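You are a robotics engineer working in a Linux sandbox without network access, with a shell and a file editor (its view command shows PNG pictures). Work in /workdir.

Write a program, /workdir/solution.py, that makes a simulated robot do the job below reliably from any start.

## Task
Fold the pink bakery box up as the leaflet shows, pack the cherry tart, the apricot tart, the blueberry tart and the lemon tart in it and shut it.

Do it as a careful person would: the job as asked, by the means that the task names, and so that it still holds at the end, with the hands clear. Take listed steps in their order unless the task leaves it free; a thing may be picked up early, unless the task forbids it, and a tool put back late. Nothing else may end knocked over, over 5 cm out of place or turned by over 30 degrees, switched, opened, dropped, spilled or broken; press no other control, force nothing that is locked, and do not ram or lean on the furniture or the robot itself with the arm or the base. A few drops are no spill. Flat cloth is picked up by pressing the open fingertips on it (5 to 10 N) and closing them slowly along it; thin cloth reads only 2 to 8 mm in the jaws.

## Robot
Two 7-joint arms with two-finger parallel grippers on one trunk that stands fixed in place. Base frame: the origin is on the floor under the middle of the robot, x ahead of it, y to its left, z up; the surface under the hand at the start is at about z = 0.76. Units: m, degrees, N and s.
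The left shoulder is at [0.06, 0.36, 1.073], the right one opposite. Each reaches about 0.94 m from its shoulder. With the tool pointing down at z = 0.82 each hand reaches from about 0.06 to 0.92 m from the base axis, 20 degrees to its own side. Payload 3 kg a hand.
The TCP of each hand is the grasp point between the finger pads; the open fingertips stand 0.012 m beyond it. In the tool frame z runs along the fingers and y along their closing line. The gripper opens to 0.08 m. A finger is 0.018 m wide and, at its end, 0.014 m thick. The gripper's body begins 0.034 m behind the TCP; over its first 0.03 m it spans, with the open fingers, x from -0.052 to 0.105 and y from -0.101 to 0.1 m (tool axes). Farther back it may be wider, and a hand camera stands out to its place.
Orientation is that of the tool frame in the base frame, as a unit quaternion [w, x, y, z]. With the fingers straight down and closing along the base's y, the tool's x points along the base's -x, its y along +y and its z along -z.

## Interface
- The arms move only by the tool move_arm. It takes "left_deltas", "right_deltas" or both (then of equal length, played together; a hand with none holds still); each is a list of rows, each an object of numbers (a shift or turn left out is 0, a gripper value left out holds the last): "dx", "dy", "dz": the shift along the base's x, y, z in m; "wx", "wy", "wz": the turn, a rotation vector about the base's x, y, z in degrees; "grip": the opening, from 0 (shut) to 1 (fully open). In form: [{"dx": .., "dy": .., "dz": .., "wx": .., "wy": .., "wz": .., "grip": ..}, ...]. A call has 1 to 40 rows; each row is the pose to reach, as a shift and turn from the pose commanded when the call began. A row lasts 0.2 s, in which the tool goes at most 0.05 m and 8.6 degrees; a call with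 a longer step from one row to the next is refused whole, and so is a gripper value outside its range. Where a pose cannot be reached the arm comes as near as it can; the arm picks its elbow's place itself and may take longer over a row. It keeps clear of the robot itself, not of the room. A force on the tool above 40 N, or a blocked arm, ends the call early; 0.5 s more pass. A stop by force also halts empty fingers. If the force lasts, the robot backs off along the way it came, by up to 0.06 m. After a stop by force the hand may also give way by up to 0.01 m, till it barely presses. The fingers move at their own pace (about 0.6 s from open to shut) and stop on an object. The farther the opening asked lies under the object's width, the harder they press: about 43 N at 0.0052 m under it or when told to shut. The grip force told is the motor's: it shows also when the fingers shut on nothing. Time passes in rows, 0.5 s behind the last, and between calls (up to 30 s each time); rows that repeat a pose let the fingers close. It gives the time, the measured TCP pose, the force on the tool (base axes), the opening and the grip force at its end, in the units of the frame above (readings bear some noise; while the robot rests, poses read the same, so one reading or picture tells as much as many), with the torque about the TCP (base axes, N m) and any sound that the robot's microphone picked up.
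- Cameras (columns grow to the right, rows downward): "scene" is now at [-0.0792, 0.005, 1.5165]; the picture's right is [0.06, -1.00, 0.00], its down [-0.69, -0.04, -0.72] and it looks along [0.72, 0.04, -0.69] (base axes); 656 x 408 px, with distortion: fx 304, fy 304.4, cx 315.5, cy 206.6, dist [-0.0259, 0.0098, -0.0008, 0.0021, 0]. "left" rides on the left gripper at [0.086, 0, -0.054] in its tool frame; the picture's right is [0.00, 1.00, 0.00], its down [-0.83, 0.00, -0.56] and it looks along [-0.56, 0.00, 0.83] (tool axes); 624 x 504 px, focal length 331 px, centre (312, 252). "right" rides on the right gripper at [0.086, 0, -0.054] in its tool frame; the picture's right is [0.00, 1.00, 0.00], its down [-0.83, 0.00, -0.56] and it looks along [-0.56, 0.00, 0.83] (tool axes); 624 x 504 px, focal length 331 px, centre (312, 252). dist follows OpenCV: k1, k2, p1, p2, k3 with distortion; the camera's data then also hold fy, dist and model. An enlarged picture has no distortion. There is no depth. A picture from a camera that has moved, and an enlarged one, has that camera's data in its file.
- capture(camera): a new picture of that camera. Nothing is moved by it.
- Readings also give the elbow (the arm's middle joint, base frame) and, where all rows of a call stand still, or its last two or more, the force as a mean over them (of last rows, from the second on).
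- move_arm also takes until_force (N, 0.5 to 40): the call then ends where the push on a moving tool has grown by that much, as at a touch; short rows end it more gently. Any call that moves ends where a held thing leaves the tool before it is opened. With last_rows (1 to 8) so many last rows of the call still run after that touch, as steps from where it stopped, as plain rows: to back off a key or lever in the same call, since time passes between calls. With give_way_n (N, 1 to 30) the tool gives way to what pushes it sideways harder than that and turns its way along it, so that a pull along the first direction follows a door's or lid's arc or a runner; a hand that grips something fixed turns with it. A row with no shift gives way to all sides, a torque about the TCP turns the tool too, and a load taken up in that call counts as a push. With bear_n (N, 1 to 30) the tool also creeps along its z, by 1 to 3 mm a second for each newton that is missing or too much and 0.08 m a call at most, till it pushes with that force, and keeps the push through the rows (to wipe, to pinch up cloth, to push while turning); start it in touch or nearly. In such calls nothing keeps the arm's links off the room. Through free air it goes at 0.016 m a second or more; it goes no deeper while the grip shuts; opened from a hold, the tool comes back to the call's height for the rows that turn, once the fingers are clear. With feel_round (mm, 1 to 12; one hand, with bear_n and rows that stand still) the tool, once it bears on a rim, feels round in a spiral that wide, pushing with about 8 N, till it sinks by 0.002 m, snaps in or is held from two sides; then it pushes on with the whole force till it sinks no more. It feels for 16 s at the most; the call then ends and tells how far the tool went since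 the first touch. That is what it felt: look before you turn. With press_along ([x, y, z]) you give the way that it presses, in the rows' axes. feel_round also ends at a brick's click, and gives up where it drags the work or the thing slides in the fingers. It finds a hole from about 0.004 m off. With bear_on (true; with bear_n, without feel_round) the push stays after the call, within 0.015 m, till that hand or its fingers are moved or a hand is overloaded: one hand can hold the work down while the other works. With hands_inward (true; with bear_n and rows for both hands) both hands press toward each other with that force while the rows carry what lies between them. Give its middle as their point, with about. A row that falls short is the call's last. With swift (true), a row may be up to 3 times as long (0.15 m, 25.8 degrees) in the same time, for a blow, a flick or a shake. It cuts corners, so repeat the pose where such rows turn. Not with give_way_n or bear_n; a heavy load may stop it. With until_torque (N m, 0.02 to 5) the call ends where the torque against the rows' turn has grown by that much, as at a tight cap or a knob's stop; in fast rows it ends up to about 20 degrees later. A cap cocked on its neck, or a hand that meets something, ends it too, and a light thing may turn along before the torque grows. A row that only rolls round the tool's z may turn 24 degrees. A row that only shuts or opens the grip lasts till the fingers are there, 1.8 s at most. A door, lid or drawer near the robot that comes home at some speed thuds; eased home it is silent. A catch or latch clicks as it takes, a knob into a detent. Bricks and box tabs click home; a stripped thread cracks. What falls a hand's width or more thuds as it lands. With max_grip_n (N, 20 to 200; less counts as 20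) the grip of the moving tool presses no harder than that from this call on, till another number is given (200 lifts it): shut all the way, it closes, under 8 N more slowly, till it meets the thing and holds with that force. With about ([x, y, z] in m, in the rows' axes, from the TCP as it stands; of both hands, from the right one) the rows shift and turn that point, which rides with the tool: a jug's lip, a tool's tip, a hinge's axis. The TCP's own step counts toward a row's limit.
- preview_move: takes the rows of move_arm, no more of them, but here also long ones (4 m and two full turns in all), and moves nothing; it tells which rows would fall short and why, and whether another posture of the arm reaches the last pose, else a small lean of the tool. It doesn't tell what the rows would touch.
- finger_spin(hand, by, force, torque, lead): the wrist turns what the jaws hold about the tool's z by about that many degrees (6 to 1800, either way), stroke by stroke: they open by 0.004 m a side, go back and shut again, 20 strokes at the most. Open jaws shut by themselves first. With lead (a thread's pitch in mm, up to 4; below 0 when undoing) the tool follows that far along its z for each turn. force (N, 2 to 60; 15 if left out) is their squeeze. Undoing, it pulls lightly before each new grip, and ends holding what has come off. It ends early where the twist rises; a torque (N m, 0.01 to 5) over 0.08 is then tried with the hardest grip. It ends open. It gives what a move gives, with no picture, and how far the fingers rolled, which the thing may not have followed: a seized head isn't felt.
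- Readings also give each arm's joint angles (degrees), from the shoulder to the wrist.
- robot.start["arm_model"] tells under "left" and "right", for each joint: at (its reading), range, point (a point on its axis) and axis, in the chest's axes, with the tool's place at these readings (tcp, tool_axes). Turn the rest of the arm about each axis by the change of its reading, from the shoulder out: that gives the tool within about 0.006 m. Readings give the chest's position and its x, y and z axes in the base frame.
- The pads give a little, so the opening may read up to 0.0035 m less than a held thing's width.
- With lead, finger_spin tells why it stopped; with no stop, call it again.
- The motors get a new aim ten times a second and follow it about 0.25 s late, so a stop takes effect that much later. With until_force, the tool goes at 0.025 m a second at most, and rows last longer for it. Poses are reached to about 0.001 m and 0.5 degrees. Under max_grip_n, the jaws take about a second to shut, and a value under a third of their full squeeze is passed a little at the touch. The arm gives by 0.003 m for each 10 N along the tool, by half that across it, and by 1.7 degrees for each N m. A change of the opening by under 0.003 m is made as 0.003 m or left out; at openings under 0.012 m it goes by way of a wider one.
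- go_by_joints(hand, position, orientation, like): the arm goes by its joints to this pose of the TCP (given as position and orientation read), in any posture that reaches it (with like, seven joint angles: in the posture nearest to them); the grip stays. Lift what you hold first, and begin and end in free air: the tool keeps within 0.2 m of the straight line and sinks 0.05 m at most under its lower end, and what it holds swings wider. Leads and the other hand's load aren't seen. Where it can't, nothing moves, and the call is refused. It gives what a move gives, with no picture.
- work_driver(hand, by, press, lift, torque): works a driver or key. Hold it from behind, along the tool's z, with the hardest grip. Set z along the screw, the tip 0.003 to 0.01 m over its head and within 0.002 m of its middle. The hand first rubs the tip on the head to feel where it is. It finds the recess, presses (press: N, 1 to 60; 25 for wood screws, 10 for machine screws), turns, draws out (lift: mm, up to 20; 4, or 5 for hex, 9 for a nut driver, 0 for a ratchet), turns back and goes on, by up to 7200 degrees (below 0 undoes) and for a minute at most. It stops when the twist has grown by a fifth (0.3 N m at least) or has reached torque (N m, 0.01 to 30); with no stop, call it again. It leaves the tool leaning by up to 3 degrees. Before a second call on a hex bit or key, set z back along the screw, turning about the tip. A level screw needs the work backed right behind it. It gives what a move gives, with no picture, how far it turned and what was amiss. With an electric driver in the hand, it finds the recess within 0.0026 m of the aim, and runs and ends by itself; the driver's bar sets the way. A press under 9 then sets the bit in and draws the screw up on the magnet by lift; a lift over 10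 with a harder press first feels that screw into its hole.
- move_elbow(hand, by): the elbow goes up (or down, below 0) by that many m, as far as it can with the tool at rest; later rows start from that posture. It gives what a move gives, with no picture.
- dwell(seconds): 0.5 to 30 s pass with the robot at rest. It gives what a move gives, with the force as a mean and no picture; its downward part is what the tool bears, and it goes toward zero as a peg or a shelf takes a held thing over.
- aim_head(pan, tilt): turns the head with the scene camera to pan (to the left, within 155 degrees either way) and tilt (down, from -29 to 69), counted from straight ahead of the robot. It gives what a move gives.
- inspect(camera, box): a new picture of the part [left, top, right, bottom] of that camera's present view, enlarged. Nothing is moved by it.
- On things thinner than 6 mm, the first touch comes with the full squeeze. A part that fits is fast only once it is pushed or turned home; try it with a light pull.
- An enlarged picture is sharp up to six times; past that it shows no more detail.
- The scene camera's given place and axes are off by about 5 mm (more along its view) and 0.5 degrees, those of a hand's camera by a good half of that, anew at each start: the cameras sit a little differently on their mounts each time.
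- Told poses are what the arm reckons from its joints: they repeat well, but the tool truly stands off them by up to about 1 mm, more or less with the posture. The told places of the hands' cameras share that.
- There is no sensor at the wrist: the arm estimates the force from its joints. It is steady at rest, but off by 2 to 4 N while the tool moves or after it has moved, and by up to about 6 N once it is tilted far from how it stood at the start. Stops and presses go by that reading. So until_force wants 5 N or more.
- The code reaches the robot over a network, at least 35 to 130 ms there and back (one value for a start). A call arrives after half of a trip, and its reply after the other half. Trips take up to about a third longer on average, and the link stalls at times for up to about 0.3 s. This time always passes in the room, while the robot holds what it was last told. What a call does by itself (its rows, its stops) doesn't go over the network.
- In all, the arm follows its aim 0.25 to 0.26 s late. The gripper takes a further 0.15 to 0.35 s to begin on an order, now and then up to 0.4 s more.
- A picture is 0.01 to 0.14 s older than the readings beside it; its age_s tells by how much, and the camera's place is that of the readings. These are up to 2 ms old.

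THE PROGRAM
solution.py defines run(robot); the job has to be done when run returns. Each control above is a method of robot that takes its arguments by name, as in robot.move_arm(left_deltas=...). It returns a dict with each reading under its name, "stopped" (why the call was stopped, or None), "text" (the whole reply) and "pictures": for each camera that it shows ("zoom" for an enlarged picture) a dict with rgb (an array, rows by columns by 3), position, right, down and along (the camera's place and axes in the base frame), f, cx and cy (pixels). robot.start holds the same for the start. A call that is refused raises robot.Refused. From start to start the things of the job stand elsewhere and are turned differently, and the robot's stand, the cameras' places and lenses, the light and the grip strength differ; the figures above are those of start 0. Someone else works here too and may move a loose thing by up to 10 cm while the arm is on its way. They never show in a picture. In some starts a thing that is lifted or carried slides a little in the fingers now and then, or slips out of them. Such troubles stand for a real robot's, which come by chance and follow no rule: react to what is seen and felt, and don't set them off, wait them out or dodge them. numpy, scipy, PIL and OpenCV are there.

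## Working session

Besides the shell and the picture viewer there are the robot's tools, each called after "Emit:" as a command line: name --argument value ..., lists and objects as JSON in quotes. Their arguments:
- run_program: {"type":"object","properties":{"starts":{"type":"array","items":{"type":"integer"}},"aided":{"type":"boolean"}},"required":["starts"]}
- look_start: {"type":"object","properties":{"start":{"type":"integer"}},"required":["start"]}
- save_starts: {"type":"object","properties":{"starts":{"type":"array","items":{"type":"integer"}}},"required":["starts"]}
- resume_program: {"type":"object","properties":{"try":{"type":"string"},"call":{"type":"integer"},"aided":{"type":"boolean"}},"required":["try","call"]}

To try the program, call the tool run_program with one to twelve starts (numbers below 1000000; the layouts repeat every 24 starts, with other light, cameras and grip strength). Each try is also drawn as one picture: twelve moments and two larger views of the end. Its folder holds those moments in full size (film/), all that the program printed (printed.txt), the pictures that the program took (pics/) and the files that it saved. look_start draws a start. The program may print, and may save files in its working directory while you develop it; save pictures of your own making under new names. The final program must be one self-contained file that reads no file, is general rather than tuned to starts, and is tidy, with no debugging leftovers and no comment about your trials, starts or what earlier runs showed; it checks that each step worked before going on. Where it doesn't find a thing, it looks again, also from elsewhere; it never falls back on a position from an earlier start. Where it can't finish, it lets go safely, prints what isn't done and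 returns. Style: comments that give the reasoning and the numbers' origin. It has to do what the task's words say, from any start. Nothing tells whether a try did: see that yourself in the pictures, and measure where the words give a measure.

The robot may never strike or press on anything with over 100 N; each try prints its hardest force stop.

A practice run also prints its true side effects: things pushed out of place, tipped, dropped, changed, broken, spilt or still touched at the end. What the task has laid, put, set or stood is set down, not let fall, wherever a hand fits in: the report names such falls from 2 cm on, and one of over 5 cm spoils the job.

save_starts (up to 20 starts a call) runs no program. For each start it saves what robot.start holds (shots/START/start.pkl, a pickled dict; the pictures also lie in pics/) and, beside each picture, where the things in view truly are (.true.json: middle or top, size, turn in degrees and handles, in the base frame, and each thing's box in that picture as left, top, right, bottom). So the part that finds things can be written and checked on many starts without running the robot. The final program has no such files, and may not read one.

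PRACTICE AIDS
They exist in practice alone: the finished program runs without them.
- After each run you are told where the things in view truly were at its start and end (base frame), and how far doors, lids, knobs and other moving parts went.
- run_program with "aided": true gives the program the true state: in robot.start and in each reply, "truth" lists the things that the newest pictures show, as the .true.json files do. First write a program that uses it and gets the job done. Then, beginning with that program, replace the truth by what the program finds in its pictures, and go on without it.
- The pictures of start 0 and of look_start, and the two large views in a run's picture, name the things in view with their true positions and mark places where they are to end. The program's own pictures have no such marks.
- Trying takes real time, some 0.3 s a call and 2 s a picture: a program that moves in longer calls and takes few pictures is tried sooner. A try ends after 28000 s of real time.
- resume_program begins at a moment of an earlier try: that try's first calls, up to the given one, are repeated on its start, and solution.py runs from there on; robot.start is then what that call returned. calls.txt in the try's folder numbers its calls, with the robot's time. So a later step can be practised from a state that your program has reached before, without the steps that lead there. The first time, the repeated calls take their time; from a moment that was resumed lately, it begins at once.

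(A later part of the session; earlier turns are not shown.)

```bash
cd /workdir; cat lib.py; cat bld.sh mk.sh pr.sh
```

```text
import numpy as np, pickle, re
from scipy.spatial.transform import Rotation as Rot
np.set_printoptions(precision=4,suppress=True,linewidth=200)
def q2R(q): return Rot.from_quat([q[1],q[2],q[3],q[0]]).as_matrix()
def R2q(R):
    q=Rot.from_matrix(R).as_quat(); return [float(q[3]),float(q[0]),float(q[1]),float(q[2])]
DOWN=np.diag([-1.,1,-1])
def rv(*v): return Rot.from_rotvec(np.radians(np.array(v,float).ravel())).as_matrix()
def V(*a): return np.array(a,float)
KEYS='dx dy dz wx wy wz'.split()
class B:
    def __init__(s,robot):
        s.r=robot; s.last=robot.start; s.T={}; s.upd(robot.start); s.cmd={}
        if 'left_position' not in s.last: s.last=robot.dwell(seconds=0.5)
        for h in('left','right'): s.cmd[h]=s.pose(h)
    def upd(s,r):
        t=r.get('truth')
        if t:
            for x in (t['things'] if isinstance(t,dict) else t): s.T[x['name'].replace('pink bakery box','').strip() or 'box']=x
    def pose(s,h): return np.array(s.last[h+'_position']), q2R(s.last[h+'_orientation'])
    def rows(s,h,way,step=0.04,turn=8):
        p0,R0=s.cmd[h]; pp,Rp=p0,R0; rows=[]
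        for w in way:
            p,R=np.array(w[0],float),w[1]; g=w[2] if len(w)>2 else None
            d=Rot.from_matrix(R@Rp.T).as_rotvec()
            n=int(max(1,np.ceil(np.linalg.norm(p-pp)/step-1e-6),np.ceil(np.degrees(np.linalg.norm(d))/turn-1e-6)))
            for i in range(1,n+1):
                rows.append((pp+(p-pp)*i/n,Rot.from_rotvec(d*i/n).as_matrix()@Rp,g))
            pp,Rp=p,R
        return rows
    def path(s,h,way,step=0.04,turn=8,**kw):
        rows=s.rows(h,way,step,turn)
        while rows:
            p0,R0=s.cmd[h]; k=0; out=[]
            for p,R,g in rows[:40]:
                w=np.degrees(Rot.from_matrix(R@R0.T).as_rotvec())
                if np.linalg.norm(w)>170: break
                r=dict(zip(KEYS,map(float,np.r_[p-p0,w])))
                if g is not None: r['grip']=float(g)
                out.append(r)
            s.last=s.r.move_arm(**{h+'_deltas':out},**kw); s.upd(s.last)
            if s.last['stopped'] and 'left the tool' in s.last['text']:
                k=int(re.search(r'stopped in row (\d+)',s.last['text']).group(1)); print('   (slip stop row',k,')'); s.cmd[h]=s.pose(h); rows=rows[min(k,len(rows)-1):]; s.last['stopped']=None; continue
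            s.cmd[h]=rows[len(out)-1][:2]; rows=rows[len(out):]
            extra=[l for l in s.last['text'].split('\n') if not l.startswith(('t:','left_','right_','chest','head','left joints','right joints','truth'))]
            extra=[l[:150] for l in extra if 'by as much as was asked' not in l and not l.startswith('stops so far')]
            if extra: print('   >>',[e[:110] for e in extra])
            if s.last['stopped'] or 'out of reach' in s.last['text'] or 'bear_n' in kw or 'give_way_n' in kw:
                s.cmd[h]=s.pose(h)
                if s.last['stopped']: break
        return s.last
    def go(s,h,p,R=None,grip=None,**kw): return s.path(h,[(p,s.cmd[h][1] if R is None else R,grip)],**kw)
    def rel(s,h,d,grip=None,**kw): return s.go(h,s.cmd[h][0]+np.array(d),None,grip,**kw)
    def joints(s,h,p,R,like=None):
        kw={} if like is None else {'like':[float(x) for x in like]}
        s.last=s.r.go_by_joints(hand=h,position=[float(x) for x in p],orientation=R2q(R),**kw); s.cmd[h]=(np.array(p,float),R)
        if s.last['stopped']: print('joints stopped',s.last['stopped']); s.cmd[h]=s.pose(h)
    def show(s,h,tag=''):
        r=s.last; print(tag,h,'t',r['t'],'p',r[h+'_position'],'F',r[h+'_force'],'M',r[h+'_torque'],'op',r[h+'_opening'],r[h+'_grasp_force'],'q',[round(x) for x in r[h+'_joint angles']])
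    def state(s,tag='',size=0.2,ctr=None):
        if ctr is None: ctr=s.T['box']['centre']
        if not hasattr(s,'sc'): s.sc=s.r.capture(camera='scene')['pictures']['scene']
        c=s.sc; d=np.array(ctr)+V(0,0,0.03)-c['position']; z=d@c['along']; x=c['cx']+c['f']*(d@c['right'])/z; y=c['cy']+c['f']*(d@c['down'])/z; w=c['f']*size/z
        r=s.r.inspect(camera='scene',box=[int(x-w),int(y-w*.62),int(x+w),int(y+w*.62)]); old=s.T; s.T={}; s.upd(r); new=s.T; s.T={**old,**new}
        ab=lambda k:''.join(w[0] for w in k.split()) if ' ' in k else k
        print(tag,'|',(new['box']['centre'],new['box']['yaw'],new['box']['tilt']) if 'box' in new else None,' '.join(f"{ab(k)}={v['now']:.0f}" for k,v in sorted(new.items()) if 'now' in v and 'measure' not in k))
def frame(z,y):
    z=np.array(z,float); z/=np.linalg.norm(z); y=np.array(y,float); y-=z*(y@z); y/=np.linalg.norm(y); return np.column_stack([np.cross(y,z),y,z])
def boxframe(b):
    t=b.T['box']; return V(*t['centre'][:2],0.7613),rv(0,0,t['yaw'])
def peek(b,h,tag='',names=None):
    r=b.r.capture(camera=h); old=b.T; b.T={}; b.upd(r); new=b.T; b.T={**old,**new}
    ab=lambda k:''.join(w[0] for w in k.split()) if ' ' in k else k
    print(tag,'|',(new['box']['centre'],new['box']['yaw'],new['box']['tilt']) if 'box' in new else None,' '.join(f"{ab(k)}={v['now']:.0f}" for k,v in sorted(new.items()) if 'now' in v and 'measure' not in k and abs(v['now'])>0.5))
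def prev(b,h,way):
    p0,R0=b.cmd[h]; rows=[dict(zip(KEYS,map(float,np.r_[w[0]-p0,np.degrees(Rot.from_matrix(w[1]@R0.T).as_rotvec())]))) for w in way]
    return b.r.preview_move(**{h+'_deltas':rows})
Z=V(0,0,1)
#!/bin/sh
cd /workdir; for f in src/p*.py; do cat $f; printf '\n\n'; done > /tmp/all.py
python3 - "$@" <<'P'
import sys
s=open('/tmp/all.py').read().rstrip()+'\n'
for f in sys.argv[1:]: s+='\n\n'+open(f).read()
open('/workdir/solution.py','w').write(s)
P
#!/bin/sh
cat /workdir/lib.py /workdir/prim.py "$@" > /workdir/solution.py
#!/bin/sh
d=$(ls -d /workdir/runs/* | tail -1); echo $d; cat $d/log.txt | cut -c1-${2:-190} | head -${1:-200}
```

```bash
cd /workdir; cat prim.py
```

```text
import builtins
LOG=open('log.txt','w')
def print(*a,**k):
    builtins.print(*a,file=LOG,flush=True)
def rd(x,n=3): return np.round(np.array(x,float),n).tolist()
class Job:
    def __init__(s,robot):
        s.b=B(robot); s.r=robot
    def look(s,tag='',h='right'):
        b=s.b; r=s.r.capture(camera=h); old=b.T; b.T={}; b.upd(r); new=b.T; b.T={**old,**new}
        ab=lambda k:''.join(w[0] for w in k.split()) if ' ' in k else k
        if 'box' in new: s.fix()
        print(tag,'|',(rd(s.C[:2]),round(s.yaw,1),new['box']['tilt']) if 'box' in new else None,' '.join(f"{ab(k)}={v['now']:.0f}" for k,v in sorted(new.items()) if 'now' in v and 'measure' not in k and abs(v['now'])>0.5),'F',b.last['right_force'],b.last['left_force'],'t',b.last['t'])
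    def fix(s):
        t=s.b.T['box']; s.C=V(*t['centre'][:2],0.7613); s.yaw=t['yaw']; s.Rb=rv(0,0,s.yaw)
    def W(s,u,v,w=0): return s.C+s.Rb@V(u,v,w)
    def hold(s,u,v,az=0,lean=28,grip=1,N=25,h='left'):
        b=s.b; R=s.Rb@rv(0,0,az)@rv(-lean,0,0)@rv(0,0,-90)@DOWN
        p=s.W(u,v,0.0015+0.012*np.cos(np.radians(lean))+0.009*np.sin(np.radians(lean)))-V(*(R[:,2]*0.012)[:2],0)
        b.path(h,[(p+V(0,0,0.09)-R[:,2]*0.03,R,grip),(p+V(0,0,0.03),R),(p+V(0,0,0.018),R),(p+V(0,0,0.012),R)])
        b.rel(h,[0,0,-0.025],until_force=6)
        b.rel(h,[0,0,-0.004],bear_n=N,bear_on=True,press_along=[0,0,-1])
    def unhold(s,h='left',back=0.1):
        b=s.b; b.rel(h,[0,0,0.025],step=0.008); b.cmd[h]=b.pose(h); p,R=b.cmd[h]; b.go(h,p+V(0,0,0.05)-R[:,2]*back)
    def park(s,h='left'):
        sg=1 if h=='left' else -1
        s.b.go(h,[0.5,sg*0.3,1.0],rv(0,0,-sg*60)@DOWN); s.b.cmd[h]=s.b.pose(h)
    def lift(s,H,o,L,R,rises=(0.022,0.030),h='right',N=10,g=0):
        b=s.b; H=H+o*g/2; p=H+o*(L+0.0135+0.006)+V(0,0,0.0103)
        b.path(h,[(p+V(0,0,0.07),R,g/0.08),(p+V(0,0,0.03),R)])
        for k,rise in enumerate(rises):
            b.path(h,[(p+V(0,0,0.016),R),(p+V(0,0,0.008),R)]); b.cmd[h]=b.pose(h); b.go(h,p-V(0,0,0.001),R,until_force=5); z0=b.pose(h)[0][2]
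            b.rel(h,-o*0.014,until_force=6,step=0.0015); e=(b.pose(h)[0]-H)@o-L-0.0135
            if k==0: H=H+o*e
            b.rel(h,[0,0,0.0002],bear_n=N,press_along=list(-o))
            b.rel(h,[0,0,rise],step=0.001 if rise<0.04 else 0.002,bear_n=N,press_along=list(-o))
            d=(b.pose(h)[0]-H)@o-0.0135+0.0015; th=np.degrees(np.arccos(np.clip((d-0.001)/L,-1,1)))
            s.look(f'z0 {z0:.4f} edge {e:.4f} th {th:.0f}',h)
            if k<len(rises)-1: b.rel(h,o*0.012,step=0.006); b.cmd[h]=b.pose(h); b.go(h,V(*p[:2],b.cmd[h][0][2]))
        return H,th,L*np.sin(np.radians(th))-0.001-(b.pose(h)[0][2]-0.012-H[2])
    def over(s,H,o,L,R,top,t0=50,d0=0.002,back=70,h='right'):
        b=s.b
        def Q(t):
            a=np.radians(t); d=np.cos(a)*o+np.sin(a)*Z; n=np.sin(a)*o-np.cos(a)*Z
            if t<=90: K=H+L*d+0.0015*n-Z*np.interp(t,[t0,90],[d0,0.009])
            else: K=H+(L-0.009)*d+0.0015*n
            return K+0.0135*o+0.012*Z,R
        b.path(h,[Q(t) for t in np.arange(t0+5,top,5)]+[Q(top)]*2); s.look('top',h)
        b.path(h,[Q(t) for t in np.arange(top,back,-10)]+[Q(back)]); b.rel(h,o*0.015+Z*0.04); b.cmd[h]=b.pose(h); s.look('free',h)
    def turnto(s,h,p,yaw,g=None):
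        b=s.b; R=b.cmd[h][1]; y0=np.degrees(np.arctan2(-R[1,0],-R[0,0])); q7=b.last[h+'_joint angles'][6]
        y0+=360*np.round((5-q7-y0)/360); p0=b.cmd[h][0]; n=int(abs(yaw-y0)//90)+1
        b.path(h,[(p0+(p-p0)*k/n,rv(0,0,y0+(yaw-y0)*k/n)@DOWN,g) for k in range(1,n+1)],turn=8 if n<2 else 8.5)
    def ear2(s,sg,ep,top=156,back=90,wait=30,r=0.047):
        b=s.b; z=0.024+0.012; dr=sg*ep; y0=-90*dr+s.yaw; G=s.W(sg*0.0915,ep*0.0733,z)
        P=lambda t:(G+rv(0,0,dr*t)@s.Rb[:,1]*ep*r,rv(0,0,y0+dr*t)@DOWN)
        p,R=P(0); o=s.Rb[:,0]*sg*0.012
        s.turnto('right',p+o+Z*0.06,y0,0.8); b.go('right',p+o,step=0.02)
        b.path('right',[(p+o*(1-k),R,0.8*(1-k)) for k in (0.25,0.5,0.75,1,1)]); op=b.last['right_opening']
        b.path('right',[P(t) for t in np.linspace(0,top,21)]+[P(top)]*(1+wait)); s.look(f'ear {op}')
        b.path('right',[P(t) for t in np.linspace(top,back,10)]+[(*P(back),0.4)]*2+[(P(back)[0]+Z*0.06,P(back)[1])]); s.look('free')
    def pinchfold(s,H,o,L,top=122,back=62,shift=V(0,0,0)):
        b=s.b; ax=np.cross(o,Z); R0=frame(-o*np.cos(np.radians(30))-ax*np.sin(np.radians(30)),-Z)
        P=lambda t,r=L-0.011:(H+rv(ax*t)@(o*r),rv(ax*t)@R0)
        b.go('right',[0.45,H[1]-0.05,0.95],DOWN,0.3)
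        b.joints('right',P(0,0.12)[0],R0,[60,52,-20,135,-105,75,90])
        b.path('right',[P(0,0.08),P(0)],step=0.02)
        b.path('right',[(*P(0),0)]*2); print('grip',b.last['right_opening'])
        b.path('right',[P(t) for t in np.linspace(0,top,26)]+[P(top)]); s.look('top')
        b.path('right',[P(t) for t in np.linspace(top,back,12)])
        H=H+shift; b.path('right',[P(back)],step=0.01)
        b.path('right',[(*P(back),0.3)]*2)
        b.path('right',[P(back,0.14)],step=0.02); s.look('free')
    def ear(s,sg,ep,th=70):
        b=s.b; R=s.Rb@rv(0,0,90)@DOWN; z=0.028+0.012
        def at(u,v,g): # pusher centre, u measured inward from the side's hinge, v outward from the ear's hinge
            return s.W(sg*(0.0915-u+g/2+0.007),ep*(0.0733+v),z),R,g/0.08
        g=0.07; out=0.05*np.cos(np.radians(th))
        p=at(-out-0.018,0.04,g)
        b.path('right',[(p[0]+Z*0.05,R,p[2]),p])
        way=[at(0.04*np.sin(a)-0.010*np.cos(a),0.04*np.cos(a)+0.010*np.sin(a),g) for a in np.radians(np.arange(0,121,10))]
        b.path('right',way,step=0.01); s.look('ear120')
        q=s.W(sg*0.0905,ep*(0.0733-0.028),z)
        b.path('right',[(way[-1][0]*(1-k)+q*k,R,(1-k)*g/0.08) for k in np.linspace(0,1,8)[1:]]+[(q,R,0)]); print('op',b.last['right_opening']); s.look('shut')
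        b.path('right',[(q,R,0.8),(q+Z*0.06,R)]); s.look('ear')
    def holdwall(s,v=0.04,lean=20,N=15,h='left',sg=-1,az=0):
        b=s.b; R=s.Rb@rv(0,0,az)@rv(-lean,0,0)@rv(0,0,-90)@DOWN; p=s.W(sg*0.0915,v,0.036); o=s.Rb[:,0]*sg*0.012
        b.path(h,[(p+o+Z*0.08,R,0.8)]); b.cmd[h]=b.pose(h); b.go(h,p+o,R,step=0.02)
        b.path(h,[(p+o*(1-k),R,0.8*(1-k)) for k in (0.25,0.5,0.75,1,1)]); print('wall',b.last[h+'_opening'])
        b.rel(h,[0,0,-0.002],bear_n=N,bear_on=True,press_along=[0,0,-1])
    def roll(s,u=0.03,t0=10,dbg=True):
        b=s.b; R=s.Rb@DOWN; g=0.036
        def at(v,z,g): return s.W(u,v-g/2,z+0.012),R,g/0.08   # v: pad of the inner finger, z: tips
        def tip(t):
            a=np.radians(t); return at(-0.0765-0.107*np.cos(a)-0.0015*np.sin(a)-0.0135,0.107*np.sin(a)-0.012,g)
        def top(t):
            a=np.radians(t); return at(-0.0765-0.047*np.cos(a)-0.0015*np.sin(a)-0.0135,0.0512+0.047*np.sin(a)-0.0015*np.cos(a),g)
        def down(t):
            a=np.radians(t); r=np.interp(t,[0,70],[0.027,0.038]); v=-0.0697+r*np.cos(a)+0.0015*np.sin(a)
            return at(v,0.0512-r*np.sin(a)+0.0015*np.cos(a),v+0.0785)
        p=tip(t0)[0]-s.Rb[:,1]*0.015
        b.path('right',[(p+Z*0.06,R,g/0.08),(p,R)],step=0.02)
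        for way in([tip(t) for t in range(t0,41,3)],[tip(t) for t in range(45,61,5)],[tip(t) for t in range(65,91,5)],[top(t) for t in range(95,121,5)],[top(t) for t in range(125,151,5)],[top(t) for t in range(155,181,5)],
            [down(t) for t in range(5,31,5)],[down(t) for t in range(35,61,5)],[down(t) for t in range(65,91,5)],[(*down(90)[:2],0)]*3):
            b.path('right',way); s.look(b.last['right_opening'])
            if b.last['stopped']: break
        b.path('right',[(*b.cmd['right'],0.5)]*2); s.look('open'); b.rel('right',[0,0,0.08]); s.look('up')
    def liftfront(s,u=-0.05,N=7):
        b=s.b; h='right'; R=s.Rb@DOWN; o=-s.Rb[:,1]; H=s.W(u,-0.0765); L=0.113; ax=np.cross(Z,o)
        p=H+o*(L+0.0135+0.006)+V(0,0,0.0103)
        b.path(h,[(p+V(0,0,0.07),R,0),(p+V(0,0,0.03),R),(p+V(0,0,0.016),R),(p+V(0,0,0.008),R)]); b.cmd[h]=b.pose(h); b.go(h,p-V(0,0,0.001),R,until_force=5)
        b.rel(h,-o*0.016,until_force=6); print('edge',(b.pose(h)[0]-H)@o-L-0.0135)
        b.rel(h,[0,0,0.0002],bear_n=N,press_along=list(-o))
        k=o*0.0135+Z*0.012
        def P(z):
            Q=rv(ax*np.interp(z,[0,0.01,0.02,0.04,0.075],[0,12,22,36,50]))
            return z*Z-o*(L-np.sqrt(L*L-z*z))*1.1+Q@k,Q@R
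        for z0,z1,dip in((0,0.025,0),(0.025,0.05,15),(0.05,0.075,30)):
            K=b.cmd[h][0]-P(z0)[0]
            b.path(h,[(K+P(z)[0],P(z)[1]) for z in np.linspace(z0,z1,18)[1:]],bear_n=N,press_along=list(-o*np.cos(np.radians(dip))-Z*np.sin(np.radians(dip)))); s.look(z1)
        b.rel(h,o*0.05,step=0.01); b.cmd[h]=b.pose(h); b.go(h,b.cmd[h][0],R); s.look('free')
    def frontpinch(s,top=70,back=33,shift=V(0,0,0),psi=15):
        b=s.b; U,Vv=s.Rb[:,0],s.Rb[:,1]; H=s.W(0,-0.0765); ax=-U
        zt=U*np.cos(np.radians(psi))+Vv*np.sin(np.radians(psi)); R0=frame(zt,-Z); p0=-U*0.076-Vv*0.052-zt*0.012
        P=lambda t,d=0:(H+rv(ax*t)@(p0-zt*d),rv(ax*t)@R0)
        b.go('right',[0.45,H[1]-0.05,0.95],DOWN,0.3)
        b.joints('right',P(0,0.08)[0],R0,[40,52,-20,135,-105,75,90]); b.show('right')
        b.path('right',[P(0,0.04),P(0)],step=0.02)
        b.path('right',[(*P(0),0)]*2); print('grip',b.last['right_opening'])
        b.path('right',[P(t) for t in np.linspace(0,top,15)]+[P(top)]); s.look('top')
        b.path('right',[P(t) for t in np.linspace(top,back,6)])
        H=H+shift; b.path('right',[P(back)],step=0.01)
        b.path('right',[(*P(back),0.2)]*2)
        b.path('right',[P(back,0.08)],step=0.02); s.look('free')
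    def Q(s,H,o,L,t,t0=50,d0=0.002):
        a=np.radians(t); d=np.cos(a)*o+np.sin(a)*Z; n=np.sin(a)*o-np.cos(a)*Z
        if t<=90: K=H+L*d+0.0015*n-Z*np.interp(t,[t0,90],[d0,0.009])
        else: K=H+(L-0.009)*d+0.0015*n
        return K+0.0135*o+0.012*Z
    def upto(s,H,o,L,R,top,t0,d0,h='right'):
        b=s.b; b.path(h,[(s.Q(H,o,L,t,t0,d0),R) for t in np.linspace(t0+4,top,5)]); s.look('upto',h)
        b.path(h,[(b.cmd[h][0]+o*0.02+Z*0.005,R),(b.cmd[h][0]+o*0.025+Z*0.05,R)]); b.cmd[h]=b.pose(h); s.look('free',h)
    def work(s,H,o,L,R,tops,t0=30,back=85,wait=0,h='right'):
        b=s.b; Q=lambda t:(s.Q(H,o,L,t,t0,0.012),R,0)
        p=Q(t0)[0]+o*0.012; b.path(h,[(p+Z*0.06,R,0),(p,R)],step=0.02); b.cmd[h]=b.pose(h); a=t0
        for top in tops:
            b.path(h,[Q(t) for t in np.arange(a,top,8)]+[Q(top)]*(2+wait)); s.look('top',h); a=back
            b.path(h,[Q(t) for t in np.arange(top,back,-12)]+[Q(back)]); s.look('back',h)
        b.path(h,[Q(65),(Q(65)[0]+o*0.01+Z*0.05,R)]); b.cmd[h]=b.pose(h); s.look('free',h)
    def roll2(s,u=0.0,t0=12,R0=0.102):
        b=s.b; R=s.Rb@DOWN; g=0.036
        def at(v,z,g): return s.W(u,v-g/2,z+0.012),R,g/0.08   # v: pad of the inner finger, z: tips
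        def tip(t):
            a=np.radians(t); return at(-0.0765-R0*np.cos(a)-0.0015*np.sin(a)-0.0135,R0*np.sin(a)-0.014,g)
        def top(t):
            a=np.radians(t); r=np.interp(t,[90,130],[0.037,0.043]); return at(-0.0765-r*np.cos(a)-0.0015*np.sin(a)-0.0135,0.0512+r*np.sin(a)-0.0015*np.cos(a),g)
        def down(t):
            a=np.radians(t); r=np.interp(t,[0,70],[0.027,0.038]); v=-0.0697+r*np.cos(a)+0.0015*np.sin(a)
            return at(v,0.0512-r*np.sin(a)+0.0015*np.cos(a),v+0.0785)
        p=tip(t0)[0]-s.Rb[:,1]*0.015
        b.path('right',[(p+Z*0.06,R,g/0.08),(p,R)],step=0.02); b.cmd['right']=b.pose('right')
        for way in([tip(t) for t in np.arange(t0,25,1.5)],[tip(t) for t in range(27,41,3)],[tip(t) for t in range(45,61,5)],[tip(t) for t in range(65,91,5)],[top(t) for t in range(95,121,5)],[top(t) for t in range(125,151,5)],[top(t) for t in range(155,181,5)],
            [down(t) for t in range(5,31,5)],[down(t) for t in range(35,61,5)],[(down(t)[0]*[1,1,0]+down(62)[0]*Z,R,down(t)[2]) for t in range(65,91,5)],[(down(90)[0]*[1,1,0]+down(62)[0]*Z,R,0)]*3):
            b.path('right',way); s.look(b.last['right_opening'])
            if b.last['stopped']: break
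        for k in range(3):
            b.rel('right',[0,0,0.0015],0); s.look((b.last['right_opening'],b.last['right_grasp_force']))
        b.path('right',[(*b.cmd['right'],0.5)]*2); print(b.last['text']); s.look('open'); b.rel('right',[0,0,0.08]); s.look('up')
    def lift2(s,H,o,L,R,rise,tilt=0,N=11,La=None,h='right',parts=3):
        b=s.b; La=La or L; ax=np.cross(o,Z); p=H+o*(L+0.0135+0.008)+V(0,0,0.0103)
        b.path(h,[(p+V(0,0,0.05),R,0),(p+V(0,0,0.016),R),(p+V(0,0,0.008),R)]); b.cmd[h]=b.pose(h); b.go(h,p-V(0,0,0.001),R,until_force=5)
        b.rel(h,-o*0.016,until_force=6,step=0.0015); print('edge',round((b.pose(h)[0]-H)@o-L-0.0135,4))
        b.rel(h,[0,0,0.0002],bear_n=N,press_along=list(-o))
        k=o*0.0135+Z*0.012
        def P(z):
            Q=rv(ax*tilt*z/rise); return z*Z-o*(La-np.sqrt(La*La-z*z))+Q@k,Q@R
        zs=np.linspace(0,rise,parts+1)
        for z0,z1 in zip(zs,zs[1:]):
            K=b.cmd[h][0]-P(z0)[0]
            b.path(h,[(K+P(z)[0],P(z)[1]) for z in np.linspace(z0,z1,36//parts+1)[1:]],bear_n=N,press_along=list(-o)); s.look(f'{z1:.3f} x {(b.pose(h)[0]-P(z1)[1]@R.T@k-H)@o:.4f}',h)
        b.rel(h,o*0.03,step=0.008); b.cmd[h]=b.pose(h); b.go(h,b.cmd[h][0]+Z*0.01,R); s.look('free',h)
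    def unwall(s,h):
        b=s.b; b.rel(h,[0,0,0.004],0.5); b.cmd[h]=b.pose(h); b.rel(h,[0,0,0.08])
    def chain(s,tb,tl,r):
        a=np.radians(tb); c=np.radians(tb+tl)
        return V(0.0765+0.0512*np.cos(a)+r*np.cos(c),0.0512*np.sin(a)+r*np.sin(c)),V(np.cos(c),np.sin(c)),V(np.sin(c),-np.cos(c))
    def liftlid(s,tb=30,tl=8,lean=25):
        b=s.b; h='left'
        def P(k):
            C,d,n=s.chain(tb*k,tl*k,0.1431); R=s.Rb@rv(5+(lean-5)*k,0,0)@DOWN
            return s.W(0,*C)-R[:,2]*0.028,R
        p,R=P(0); b.path(h,[(p+Z*0.06,R,0.5),(p,R)],step=0.02); b.path(h,[(p,R,0)]*2); print('flap',b.last['left_opening'])
        b.path(h,[P(k) for k in np.linspace(0,1,12)]+[P(1)]*12); s.look('lifted',h)
        b.path(h,[P(k) for k in np.linspace(1,0.5,6)]+[(*P(0.5),0.5)]*2+[(P(0.5)[0]+Z*0.07,P(0.5)[1])]); s.look('free',h)
    def behind(s,tb,tl,r,lean=45):
        R=s.Rb@rv(-lean,0,0)@rv(0,0,90)@DOWN; m=np.radians(lean); zt=V(-np.sin(m),-np.cos(m)); up=V(-np.cos(m),np.sin(m))
        if tb+tl<90-lean:
            C,d,n=s.chain(tb,tl,0.1446); F=C+0.0015*n+zt*(0.1446-r)
        else:
            C,d,n=s.chain(tb,tl,r); F=C+0.0015*n
        T=F-up*0.009*np.clip((-up@n)*4,-1,1)-zt*0.012
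        return s.W(0,*T),R
    def backup(s):
        b=s.b; h='left'; p,R=s.behind(9,0,0.126); o=s.Rb[:,1]*0.035
        b.path(h,[(p+o+Z*0.06,R,0.7),(p+o,R),(p,R)],step=0.02); s.look('under',h)
        for ts in(range(12,45,4),range(48,91,4)):
            b.path(h,[s.behind(t,t/7,0.126) for t in ts]); s.look('up',h)
        b.path(h,[s.behind(90,15,0.126)]*15); s.look('top',h)
        b.path(h,[s.behind(t,t/7-6,0.126) for t in range(85,40,-5)]); s.look('free',h)
    def liftlid(s,tb=42,tl=5):
        b=s.b; h='left'
        def P(k):
            C,d,n=s.chain(tb*k,tl*k,0.102+0.001*k); R=s.Rb@rv(-15+23*k,0,0)@rv(0,5,0)@rv(0,0,-90)@DOWN
            return s.W(-0.083,*(C-n*0.035)),R
        p,R=P(0); b.path(h,[(p+Z*0.07,R,0.5),(p,R)],step=0.02); b.path(h,[(p,R,0)]*2,max_grip_n=20); b.show('left')
        b.path(h,[P(k) for k in np.linspace(0,1,14)]+[P(1)]*20); s.look('lifted',h); b.show('left')
        b.path(h,[P(k) for k in np.linspace(1,0.4,6)]+[(*P(0.4),0.4)]*2+[(P(0.4)[0]+Z*0.07,P(0.4)[1])],max_grip_n=200); s.look('free',h)
    def backup(s,t0=11):
        b=s.b; h='left'; r=lambda t:np.interp(t,[t0,90],[0.120,0.130]); p,R=s.behind(t0,0,r(t0),50); o=s.Rb[:,1]*0.045
        b.path(h,[(p+o+Z*0.10,R,0.7),(p+o,R),(p,R)],step=0.02); s.look('under',h)
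        for ts in(range(t0,35,3),range(36,51,3),range(54,71,4),range(74,91,4)):
            b.path(h,[s.behind(t,t/8,r(t),50) for t in ts]); s.look('up',h)
        b.path(h,[s.behind(90,18,r(90),50)]*15); s.look('top',h); b.show('left')
        b.path(h,[s.behind(t,t/7-6,r(90),50) for t in range(85,45,-5)]); s.look('free',h)
    def gripside(s,v,lean,N,h='right',sg=-1,az=180):
        b=s.b; R=s.Rb@rv(0,0,az)@rv(-lean,0,0)@rv(0,0,-90)@DOWN; p=s.W(sg*0.0915,v,0.042)
        b.path(h,[(p+Z*0.06,R,0.4)]); b.cmd[h]=b.pose(h); b.go(h,p,R,step=0.02); b.path(h,[(p,R,0)]*2); print('wall',b.last[h+'_opening'])
        b.rel(h,[0,0,-0.001],bear_n=N,bear_on=True,press_along=[0,0,-1])
    def roll2(s,u=0.0,t0=10,R0=0.102):
        b=s.b; R=s.Rb@DOWN; g=0.036
        def at(v,z,g): return s.W(u,v-g/2,z+0.012),R,g/0.08   # v: pad of the inner finger, z: tips
        def tip(t):
            a=np.radians(t); return at(-0.0765-R0*np.cos(a)-0.0015*np.sin(a)-0.0135,R0*np.sin(a)-0.014,g)
        def top(t):
            a=np.radians(t); r=np.interp(t,[90,130],[0.037,0.043]); return at(-0.0765-r*np.cos(a)-0.0015*np.sin(a)-0.0135,0.0512+r*np.sin(a)-0.0015*np.cos(a),np.interp(t,[150,180],[g,0.05]))
        def down(t):
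            a=np.radians(t); r=np.interp(t,[0,60],[0.030,0.038]); v=-0.0697+r*np.cos(a)+0.0015*np.sin(a)
            return at(v,0.0512-r*np.sin(a)+0.0015*np.cos(a),v+np.interp(t,[20,40],[0.092,0.0785]))
        p=tip(t0)[0]-s.Rb[:,1]*0.015
        b.path('right',[(p+Z*0.06,R,g/0.08),(p,R)],step=0.02); b.cmd['right']=b.pose('right')
        sq=lambda v,z:at(v,z,v+0.0785)
        for way in([tip(t) for t in np.arange(t0,25,1.5)]+[tip(t) for t in range(27,41,3)]+[tip(t) for t in range(45,91,5)],[top(t) for t in range(95,181,5)],
            [down(t) for t in range(0,21,4)],[down(t) for t in range(24,41,4)],[down(t) for t in range(44,61,4)],[sq(-0.055,0.019),sq(-0.060,0.019),sq(-0.065,0.020)],[sq(-0.0735,0.022)]*2):
            b.path('right',way); s.look(b.last['right_opening'])
            if b.last['stopped']: break
        for k in range(4):
            b.rel('right',[0,0,0.0015],0); s.look((b.last['right_opening'],b.last['right_grasp_force']))
        b.path('right',[(*b.cmd['right'],0.5)]*2); print(b.last['text']); s.look('open'); b.rel('right',[0,0,0.08]); s.look('up')
    def push(s,tb,tl,r,lean,u=-0.045):
        R=s.Rb@rv(-lean,0,0)@rv(0,0,-90)@DOWN; m=np.radians(lean); zt=V(-np.sin(m),-np.cos(m)); up=V(-np.cos(m),np.sin(m))
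        if tb+tl<90-lean:
            C,d,n=s.chain(tb,tl,0.1446); F=C+0.0015*n+zt*(0.1446-r)
        else:
            C,d,n=s.chain(tb,tl,r); F=C+0.0015*n
        T=F-up*0.009*np.clip((-up@n)*4,-1,1)-zt*0.012
        return s.W(u,*T),R
    def presswall(s,lean=40,N=18):
        b=s.b; h='right'; R=s.Rb@rv(0,0,180)@rv(-lean,0,0)@rv(0,0,-90)@DOWN; m=np.radians(lean); zt=V(np.sin(m),-np.cos(m)); up=V(np.cos(m),np.sin(m))
        p=s.W(0.0,*(V(-0.073,0.0527)+up*0.008-zt*0.012))
        b.path(h,[(p+Z*0.04,R,0.6),(p+Z*0.012,R),(p+Z*0.008,R)]); b.cmd[h]=b.pose(h)
        b.go(h,p-Z*0.008,R,until_force=6,step=0.002); print('touch',b.pose(h)[0]-p); b.rel(h,[0,0,-0.002],bear_n=N,bear_on=True,press_along=[0,0,-1])
    def backstop(s,lean=35):
        b=s.b; h='right'; R=s.Rb@rv(0,0,180)@rv(-lean,0,0)@rv(0,0,-90)@DOWN; m=np.radians(lean); zt=V(np.sin(m),-np.cos(m)); up=V(np.cos(m),np.sin(m))
        p=s.W(0.0,*(V(-0.079,0.040)-up*0.008-zt*0.012)); o=-s.Rb[:,1]
        b.rel(h,Z*0.012,step=0.004); b.cmd[h]=b.pose(h); b.rel(h,o*0.025); b.path(h,[(p+o*0.01,R),(p,R)],step=0.01)
    def lidparts(s,wing,flap):
        j=s; b=s.b; W=s.W
        RR=j.Rb@rv(0,0,90)@DOWN
        j.hold(0.0,0.258,0,lean=30,grip=0.6)
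        j.turnto('right',W(0.14,0.1,0.12),j.yaw+90,0)
        for sg in(1,-1):
            H=W(sg*0.087,0.192); o=sg*j.Rb[:,0]
            H,th,d0=j.lift(H,o,0.043,RR,rises=(0.019,0.026)); j.upto(H,o,0.043,RR,70,th,d0)
            j.work(H,o,0.043,RR,[wing[sg<0]],back=75,wait=25)
            if sg==1: b.path('right',[(W(0.13,0.13,0.12),RR),(W(-0.14,0.13,0.12),RR)])
        b.go('right',W(-0.1,0.0,0.14)); j.unhold(back=0.02); j.look()
        RL=j.Rb@DOWN
        b.go('left',W(0.04,0.36,0.12),RL,0.5)
        j.hold(-0.02,0.16,180,lean=6,h='right',N=28,grip=0.4)
        H=W(0.04,0.2708); o=j.Rb[:,1]
        H,th,d0=j.lift(H,o,0.042,RL,rises=(0.019,0.026),h='left',g=0.04); j.upto(H,o,0.042,RL,70,th,d0,h='left')
        j.unhold('right',back=0.02); j.look()
        j.gripside(-0.038,30,24); j.look()
        j.work(W(0,0.2708),o,0.042,RL,[flap],back=75,wait=25,h='left')
        j.liftlid(); j.backup()
    def ready(s):
        j=s; b=s.b; h='left'
        b.rel(h,[0,0.05,0.0]); b.rel(h,[0,0.03,0.0])
        p,R=j.push(47,5,0.125,50); o=j.Rb[:,1]
        R0=b.cmd[h][1]; b.path(h,[(p+o*0.10+Z*0.06,R0@rv(0,0,k),0.6) for k in(60,120,180)])
        j.unwall('right'); j.look(); j.presswall(); j.look()
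        b.path(h,[(p+o*0.10,R),(p,R)],step=0.02); j.look('under',h)
        b.path(h,[j.push(t,5+(t-47)/8,0.125,50) for t in range(50,91,4)]); j.look('up',h)
        b.path(h,[j.push(90,t,np.interp(t,[10,25],[0.125,0.102]),50) for t in range(12,26,3)]); j.look('25',h)
    def shut(s):
        j=s; b=s.b; h='left'
        P=lambda t:j.push(90,t,np.interp(t,[25,90],[0.102,0.106]),np.interp(t,[25,80],[50,31]))
        for a,c in((28,37),(38,45),(46,53),(54,61)):
            b.path(h,[P(t) for t in range(a,c,2)]); j.look(c,h)
        j.backstop(); j.look('backstop')
        for a,c in((62,75),(76,87),(88,95)):
            b.path(h,[P(t) for t in range(a,c,2)]); j.look(c,h)
        b.path(h,[b.cmd[h]]*35); j.look('held',h)
        b.path(h,[P(t) for t in range(92,80,-2)]); j.look('off',h); b.rel(h,[0,0.03,0.12]); j.look('away',h)
        b.rel('right',[0,-0.05,0.02]); s.r.dwell(seconds=20); j.look('away')
```

```bash
cd /workdir; for f in e26 e29 e31 e37 e38; do echo "### $f"; cat ex/$f.py; done; cat vis.py; cat ex/g1.py
```

```text
### e26
def run(robot):
    j=Job(robot); b=j.b; j.fix(); W=j.W
    b.go('right',W(0,0,0.03),j.Rb@DOWN,0)
    b.rel('right',[0,0,-0.03],until_force=6); b.rel('right',[0,0,-0.005])
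    b.rel("right",[-0.05,-0.03,0],step=0.01)
    b.rel('right',[0,0,0.08]); b.cmd['right']=b.pose('right'); j.look('dragged')
    RR=j.Rb@rv(0,0,90)@DOWN
    b.go('right',W(0.15,-0.06,0.10),RR,0)
    j.hold(0.008,0.05,20); b.show('left')
    for sg in(1,-1):
        H=W(sg*0.0915,-0.055); o=sg*j.Rb[:,0]
        H,th,d0=j.lift(H,o,0.051,RR); j.upto(H,o,0.051,RR,70,th,d0)
        if sg==1: b.path('right',[(W(0.15,-0.13,0.09),RR),(W(-0.15,-0.13,0.09),RR)])
    j.unhold(back=0.02); j.look(); j.hold(0.0,0.17,0,N=30)
    for sg in(-1,1):
        H=W(sg*0.0915,0.03); o=sg*j.Rb[:,0]
        j.work(H,o,0.051,RR,[162],back=88,wait=50)
    j.unhold(back=0.0); j.hold(0.01,0.285,0)
    j.ear2(1,-1,138,78,8); j.ear2(-1,-1,138,78,8); j.ear2(-1,1,162,92); j.ear2(1,1,162,92)
    j.turnto('right',W(0,-0.2,0.12),j.yaw,0); j.unhold(back=0.02); j.look()
    j.holdwall(); j.look()
    H=W(0,-0.1277); o=-j.Rb[:,1]; R=j.Rb@DOWN
    j.lift2(H,o,0.059,R,0.051,tilt=25,La=0.075)
    j.roll2(t0=10)
    j.unwall('left'); j.look()
### e29
def run(robot):
    j=Job(robot); b=j.b; j.look(); W=j.W
    b.path('right',[(W(0,-0.0715,0.033),b.cmd['right'][1],0)]*2,max_grip_n=45); j.look((b.last['right_opening'],b.last['right_grasp_force']))
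    for k in range(7):
        b.rel('right',[0,0,0.0015],0); j.look((b.last['right_opening'],b.last['right_grasp_force']))
        if b.last['right_opening']<0.0125: break
    b.path('right',[(*b.cmd['right'],0.5)]*2,max_grip_n=200); j.look('open'); b.rel('right',[0,0,0.08]); j.look('up')
    j.unwall('left'); j.look()
    RR=j.Rb@rv(0,0,90)@DOWN
    j.hold(0.0,0.258,0,lean=30,grip=0.6); b.show('left')
    j.turnto('right',W(0.14,0.1,0.12),j.yaw+90,0)
    for sg in(1,-1):
        H=W(sg*0.087,0.192); o=sg*j.Rb[:,0]
        H,th,d0=j.lift(H,o,0.043,RR,rises=(0.019,0.026)); j.upto(H,o,0.043,RR,70,th,d0)
        j.work(H,o,0.043,RR,[163],back=85,wait=25)
        if sg==1: b.path('right',[(W(0.13,0.13,0.12),RR),(W(-0.14,0.13,0.12),RR)])
    b.go('right',W(-0.1,0.0,0.14)); j.unhold(back=0.02); j.look()
    RL=j.Rb@DOWN
    b.go('left',W(0.04,0.36,0.12),RL,0.5)
    j.hold(-0.02,0.16,180,lean=6,h='right',N=28,grip=0.4)
    H=W(0.04,0.2708); o=j.Rb[:,1]
    H,th,d0=j.lift(H,o,0.042,RL,rises=(0.019,0.026),h='left',g=0.04); j.upto(H,o,0.042,RL,70,th,d0,h='left')
    j.unhold('right',back=0.02); j.look()
    j.gripside(-0.038,30,24); j.look()
    j.work(W(0,0.2708),o,0.042,RL,[165],back=85,wait=25,h='left')
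    j.liftlid(); j.backup()
### e31
def run(robot):
    j=Job(robot); b=j.b; j.look(); W=j.W; R=b.cmd['right'][1]
    L=lambda t:j.look((t,b.last['right_opening'],round(b.last['right_position'][2]-0.012-0.7613,4)))
    b.path('right',[(W(0,-0.0715,0.040),R,0.014/0.08)]*2,max_grip_n=200); L('ease')
    b.path('right',[(W(0,-0.0715,0.026),R)],step=0.003); L('low')
    b.path('right',[(W(0,-0.0715,0.016),R)],step=0.0015,until_force=8); L('touch')
    b.path('right',[b.cmd['right']]*8,bear_n=18,press_along=[0,0,-1]); L('bear')
    b.path('right',[(*b.cmd['right'],0)]*2,max_grip_n=30); L('squeeze')
    b.path('right',[(*b.cmd['right'],0.013/0.08)]*12,bear_n=25,press_along=[0,0,-1],max_grip_n=200); L('bear'); print(b.last['text'])
    b.path('right',[(*b.cmd['right'],0.5)]*2); L('open'); b.rel('right',[0,0,0.08]); j.look('up')
    j.unwall('left'); j.look()
    robot.dwell(seconds=30); j.look()
### e37
def run(robot):
    j=Job(robot); b=j.b; j.look(); W=j.W
    b.rel('right',[0,-0.06,0.02]); b.rel('left',[0,0.06,0.04])
    op=b.path
    def path(h,way,*a,**k):
        r=op(h,way,*a,**k)
        if j.dbg: print('     ',h,rd(r[h+'_position'],4),r['left_force'],r['right_force'],r['stopped'],r['t'])
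        return r
    b.path=path; j.dbg=False
    RR=j.Rb@rv(0,0,90)@DOWN
    j.hold(0.0,0.258,0,lean=30,grip=0.6)
    j.turnto('right',W(0.14,0.1,0.12),j.yaw+90,0)
    for sg in(1,-1):
        H=W(sg*0.087,0.192); o=sg*j.Rb[:,0]
        H,th,d0=j.lift(H,o,0.043,RR,rises=(0.019,0.026)); j.upto(H,o,0.043,RR,70,th,d0)
        j.work(H,o,0.043,RR,[165],back=75,wait=25)
        if sg==1: b.path('right',[(W(0.13,0.13,0.12),RR),(W(-0.14,0.13,0.12),RR)])
    b.go('right',W(-0.1,0.0,0.14)); j.unhold(back=0.02); j.look()
    RL=j.Rb@DOWN; j.dbg=True
    b.go('left',W(0.04,0.36,0.12),RL,0.5)
    j.hold(-0.02,0.16,180,lean=6,h='right',N=25,grip=0.4)
    H=W(0.04,0.2708); o=j.Rb[:,1]
    H,th,d0=j.lift(H,o,0.042,RL,rises=(0.019,0.026),h='left',g=0.04); j.upto(H,o,0.042,RL,70,th,d0,h='left'); j.dbg=False
    j.unhold('right',back=0.02); j.look()
    j.gripside(-0.038,30,24); j.look()
    j.work(W(0,0.2708),o,0.042,RL,[125],back=60,wait=25,h='left')
    j.liftlid(); j.backup()
### e38
def run(robot):
    j=Job(robot); b=j.b; j.look(); W=j.W; h='left'; o=j.Rb[:,1]
    def lp(tb,tl,r,tau,u=-0.02):
        m=np.radians(tau); zt=V(-np.sin(m),-np.cos(m)); up=V(-np.cos(m),np.sin(m))
        C,d,n=j.chain(tb,tl,r); F=C+n*(0.0015+max(0,-0.0135*(up@n)))
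        return W(u,*(F-0.04*up-0.012*zt)),j.Rb@rv(-tau,0,0)@DOWN,1.0
    tau=lambda tl,r=0.069:min(50,np.degrees(np.arccos((r*np.sin(np.radians(tl))+0.0015)/0.08)))
    def rp(tl,th,s=0.027,lean=25,off=0):
        m=np.radians(lean); zt=V(np.sin(m),-np.cos(m)); up=V(np.cos(m),np.sin(m))
        C,d,n=j.chain(90,tl,0.1431); a=np.radians(90+tl+th); F=C+s*V(np.cos(a),np.sin(a))+(0.0015+off)*V(np.sin(a),-np.cos(a))
        return W(0.0,*(F-0.008*up-0.011*zt)),j.Rb@rv(0,0,180)@rv(-lean,0,0)@rv(0,0,-90)@DOWN,0.3
    b.rel(h,[0,0.05,0.0]); b.rel(h,[0,0.04,0.03])
    p,R,g=lp(47,5,0.122,50)
    b.path(h,[(p+o*0.06+Z*0.06,R,1)])
    j.unwall('right'); j.look(); j.presswall(lean=50); j.look()
    b.path(h,[(p+o*0.04,R),(p,R)],step=0.02); j.look('under',h); b.show(h)
    b.path(h,[lp(t,5+(t-47)/8,0.122,50) for t in range(50,91,4)]); j.look('up',h)
    b.path(h,[lp(90,13,r,50) for r in np.linspace(0.122,0.069,8)]); j.look('slid',h)
    for a,c in((15,37),(38,45),(46,53),(54,61),(62,66)):
        b.path(h,[lp(90,t,0.069,tau(t)) for t in np.linspace(a,c-1,6)]); j.look(c,h)
    b.show(h)
    b.rel('right',Z*0.01,step=0.004); b.cmd['right']=b.pose('right'); b.rel('right',-o*0.03)
    b.path('right',[rp(65,70,off=0.025),rp(65,70,off=0.01)]); b.cmd['right']=b.pose('right'); j.look('ready',h)
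    for a,c in((68,80),(80,92),(92,106)):
        b.path('right',[rp(65,t) for t in np.linspace(a,c,5)]); j.look(c,h)
    j.look()
    for t in (68,71,74,77):
        b.path(h,[lp(90,t,0.069,tau(t))]); b.path('right',[rp(t,np.interp(t,[65,77],[106,101]))]); j.look(t,h)
    b.path('right',[rp(77,101,off=0.006)]); j.look('rel',h); b.rel('right',-o*0.02+Z*0.01); j.look('rel',h)
    for t in (81,85,88,90):
        b.path(h,[lp(90,t,0.069,tau(t))]); j.look(t,h)
    b.rel(h,o*0.01+Z*0.01); b.rel(h,o*0.03+Z*0.08); j.look('away',h); robot.dwell(seconds=20); j.look('away',h); j.look()
import json,numpy as np,cv2
from PIL import Image
def load(f):
    c=json.load(open(f[:-4]+'.json')); c['rgb']=np.array(Image.open(f).convert('RGB'))
    for k in('position','right','down','along'): c[k]=np.array(c[k])
    return c
def project(c,P):
    d=np.asarray(P)-c['position']; z=d@c['along']; x=d@c['right']/z; y=d@c['down']/z
    if c.get('dist') is not None:
        k1,k2,p1,p2,k3=c['dist']; r2=x*x+y*y; g=1+k1*r2+k2*r2**2+k3*r2**3
        x,y=x*g+2*p1*x*y+p2*(r2+2*x*x),y*g+p1*(r2+2*y*y)+2*p2*x*y
    return np.stack([c['cx']+c['f']*x,c['cy']+c.get('fy',c['f'])*y],-1)
def ortho(c,ctr,yaw,xr,yr,res,z=0.763):
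    a=np.radians(yaw); u=np.arange(xr[0],xr[1],res); v=np.arange(yr[0],yr[1],res)
    U,V=np.meshgrid(u,v,indexing='ij')
    P=np.stack([ctr[0]+np.cos(a)*U-np.sin(a)*V,ctr[1]+np.sin(a)*U+np.cos(a)*V,0*U+z],-1)
    px=project(c,P).astype(np.float32)
    return cv2.remap(c['rgb'],px[...,0],px[...,1],cv2.INTER_CUBIC)
def run(robot):
    import pickle
    a=Arms(robot); out=[]
    def shot(h):
        r=robot.capture(camera=h); out.append((h,r['pictures'][h],{k:v for k,v in a.reply.items() if k not in('pictures','arm_model')},r.get('truth'),list(r.keys())))
    a.view('left',np.array([0.65,0.2,1.12])); shot('left')
    a.view('right',np.array([0.66,-0.27,1.14])); shot('right')
    T={x['name']:x for o in out for x in (o[3]['things'] if isinstance(o[3],dict) else o[3])}
    b=T['pink bakery box']; c=np.array(b['centre'])+turn(Z*b['yaw'])@Y*0.06; c[2]=1.12
    a.view('right',c+[0,-0.12,0],90); shot('right')
    a.view('right',c+[0.03,-0.05,0],180,20); shot('right')
    a.view('right',np.array([0.55,-0.5,1.12]),90)
    a.view('left',c+[-0.03,0.25,0],-90,5); shot('left')
    a.view('left',c+[-0.08,0.2,0],0); shot('left')
    t=np.array(T['cherry tart']['centre'])
    a.fly('left',[(t+[0,0,0.12],DOWN,0.06)]); shot('left')
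    pickle.dump(out,open('views.pkl','wb'))
```

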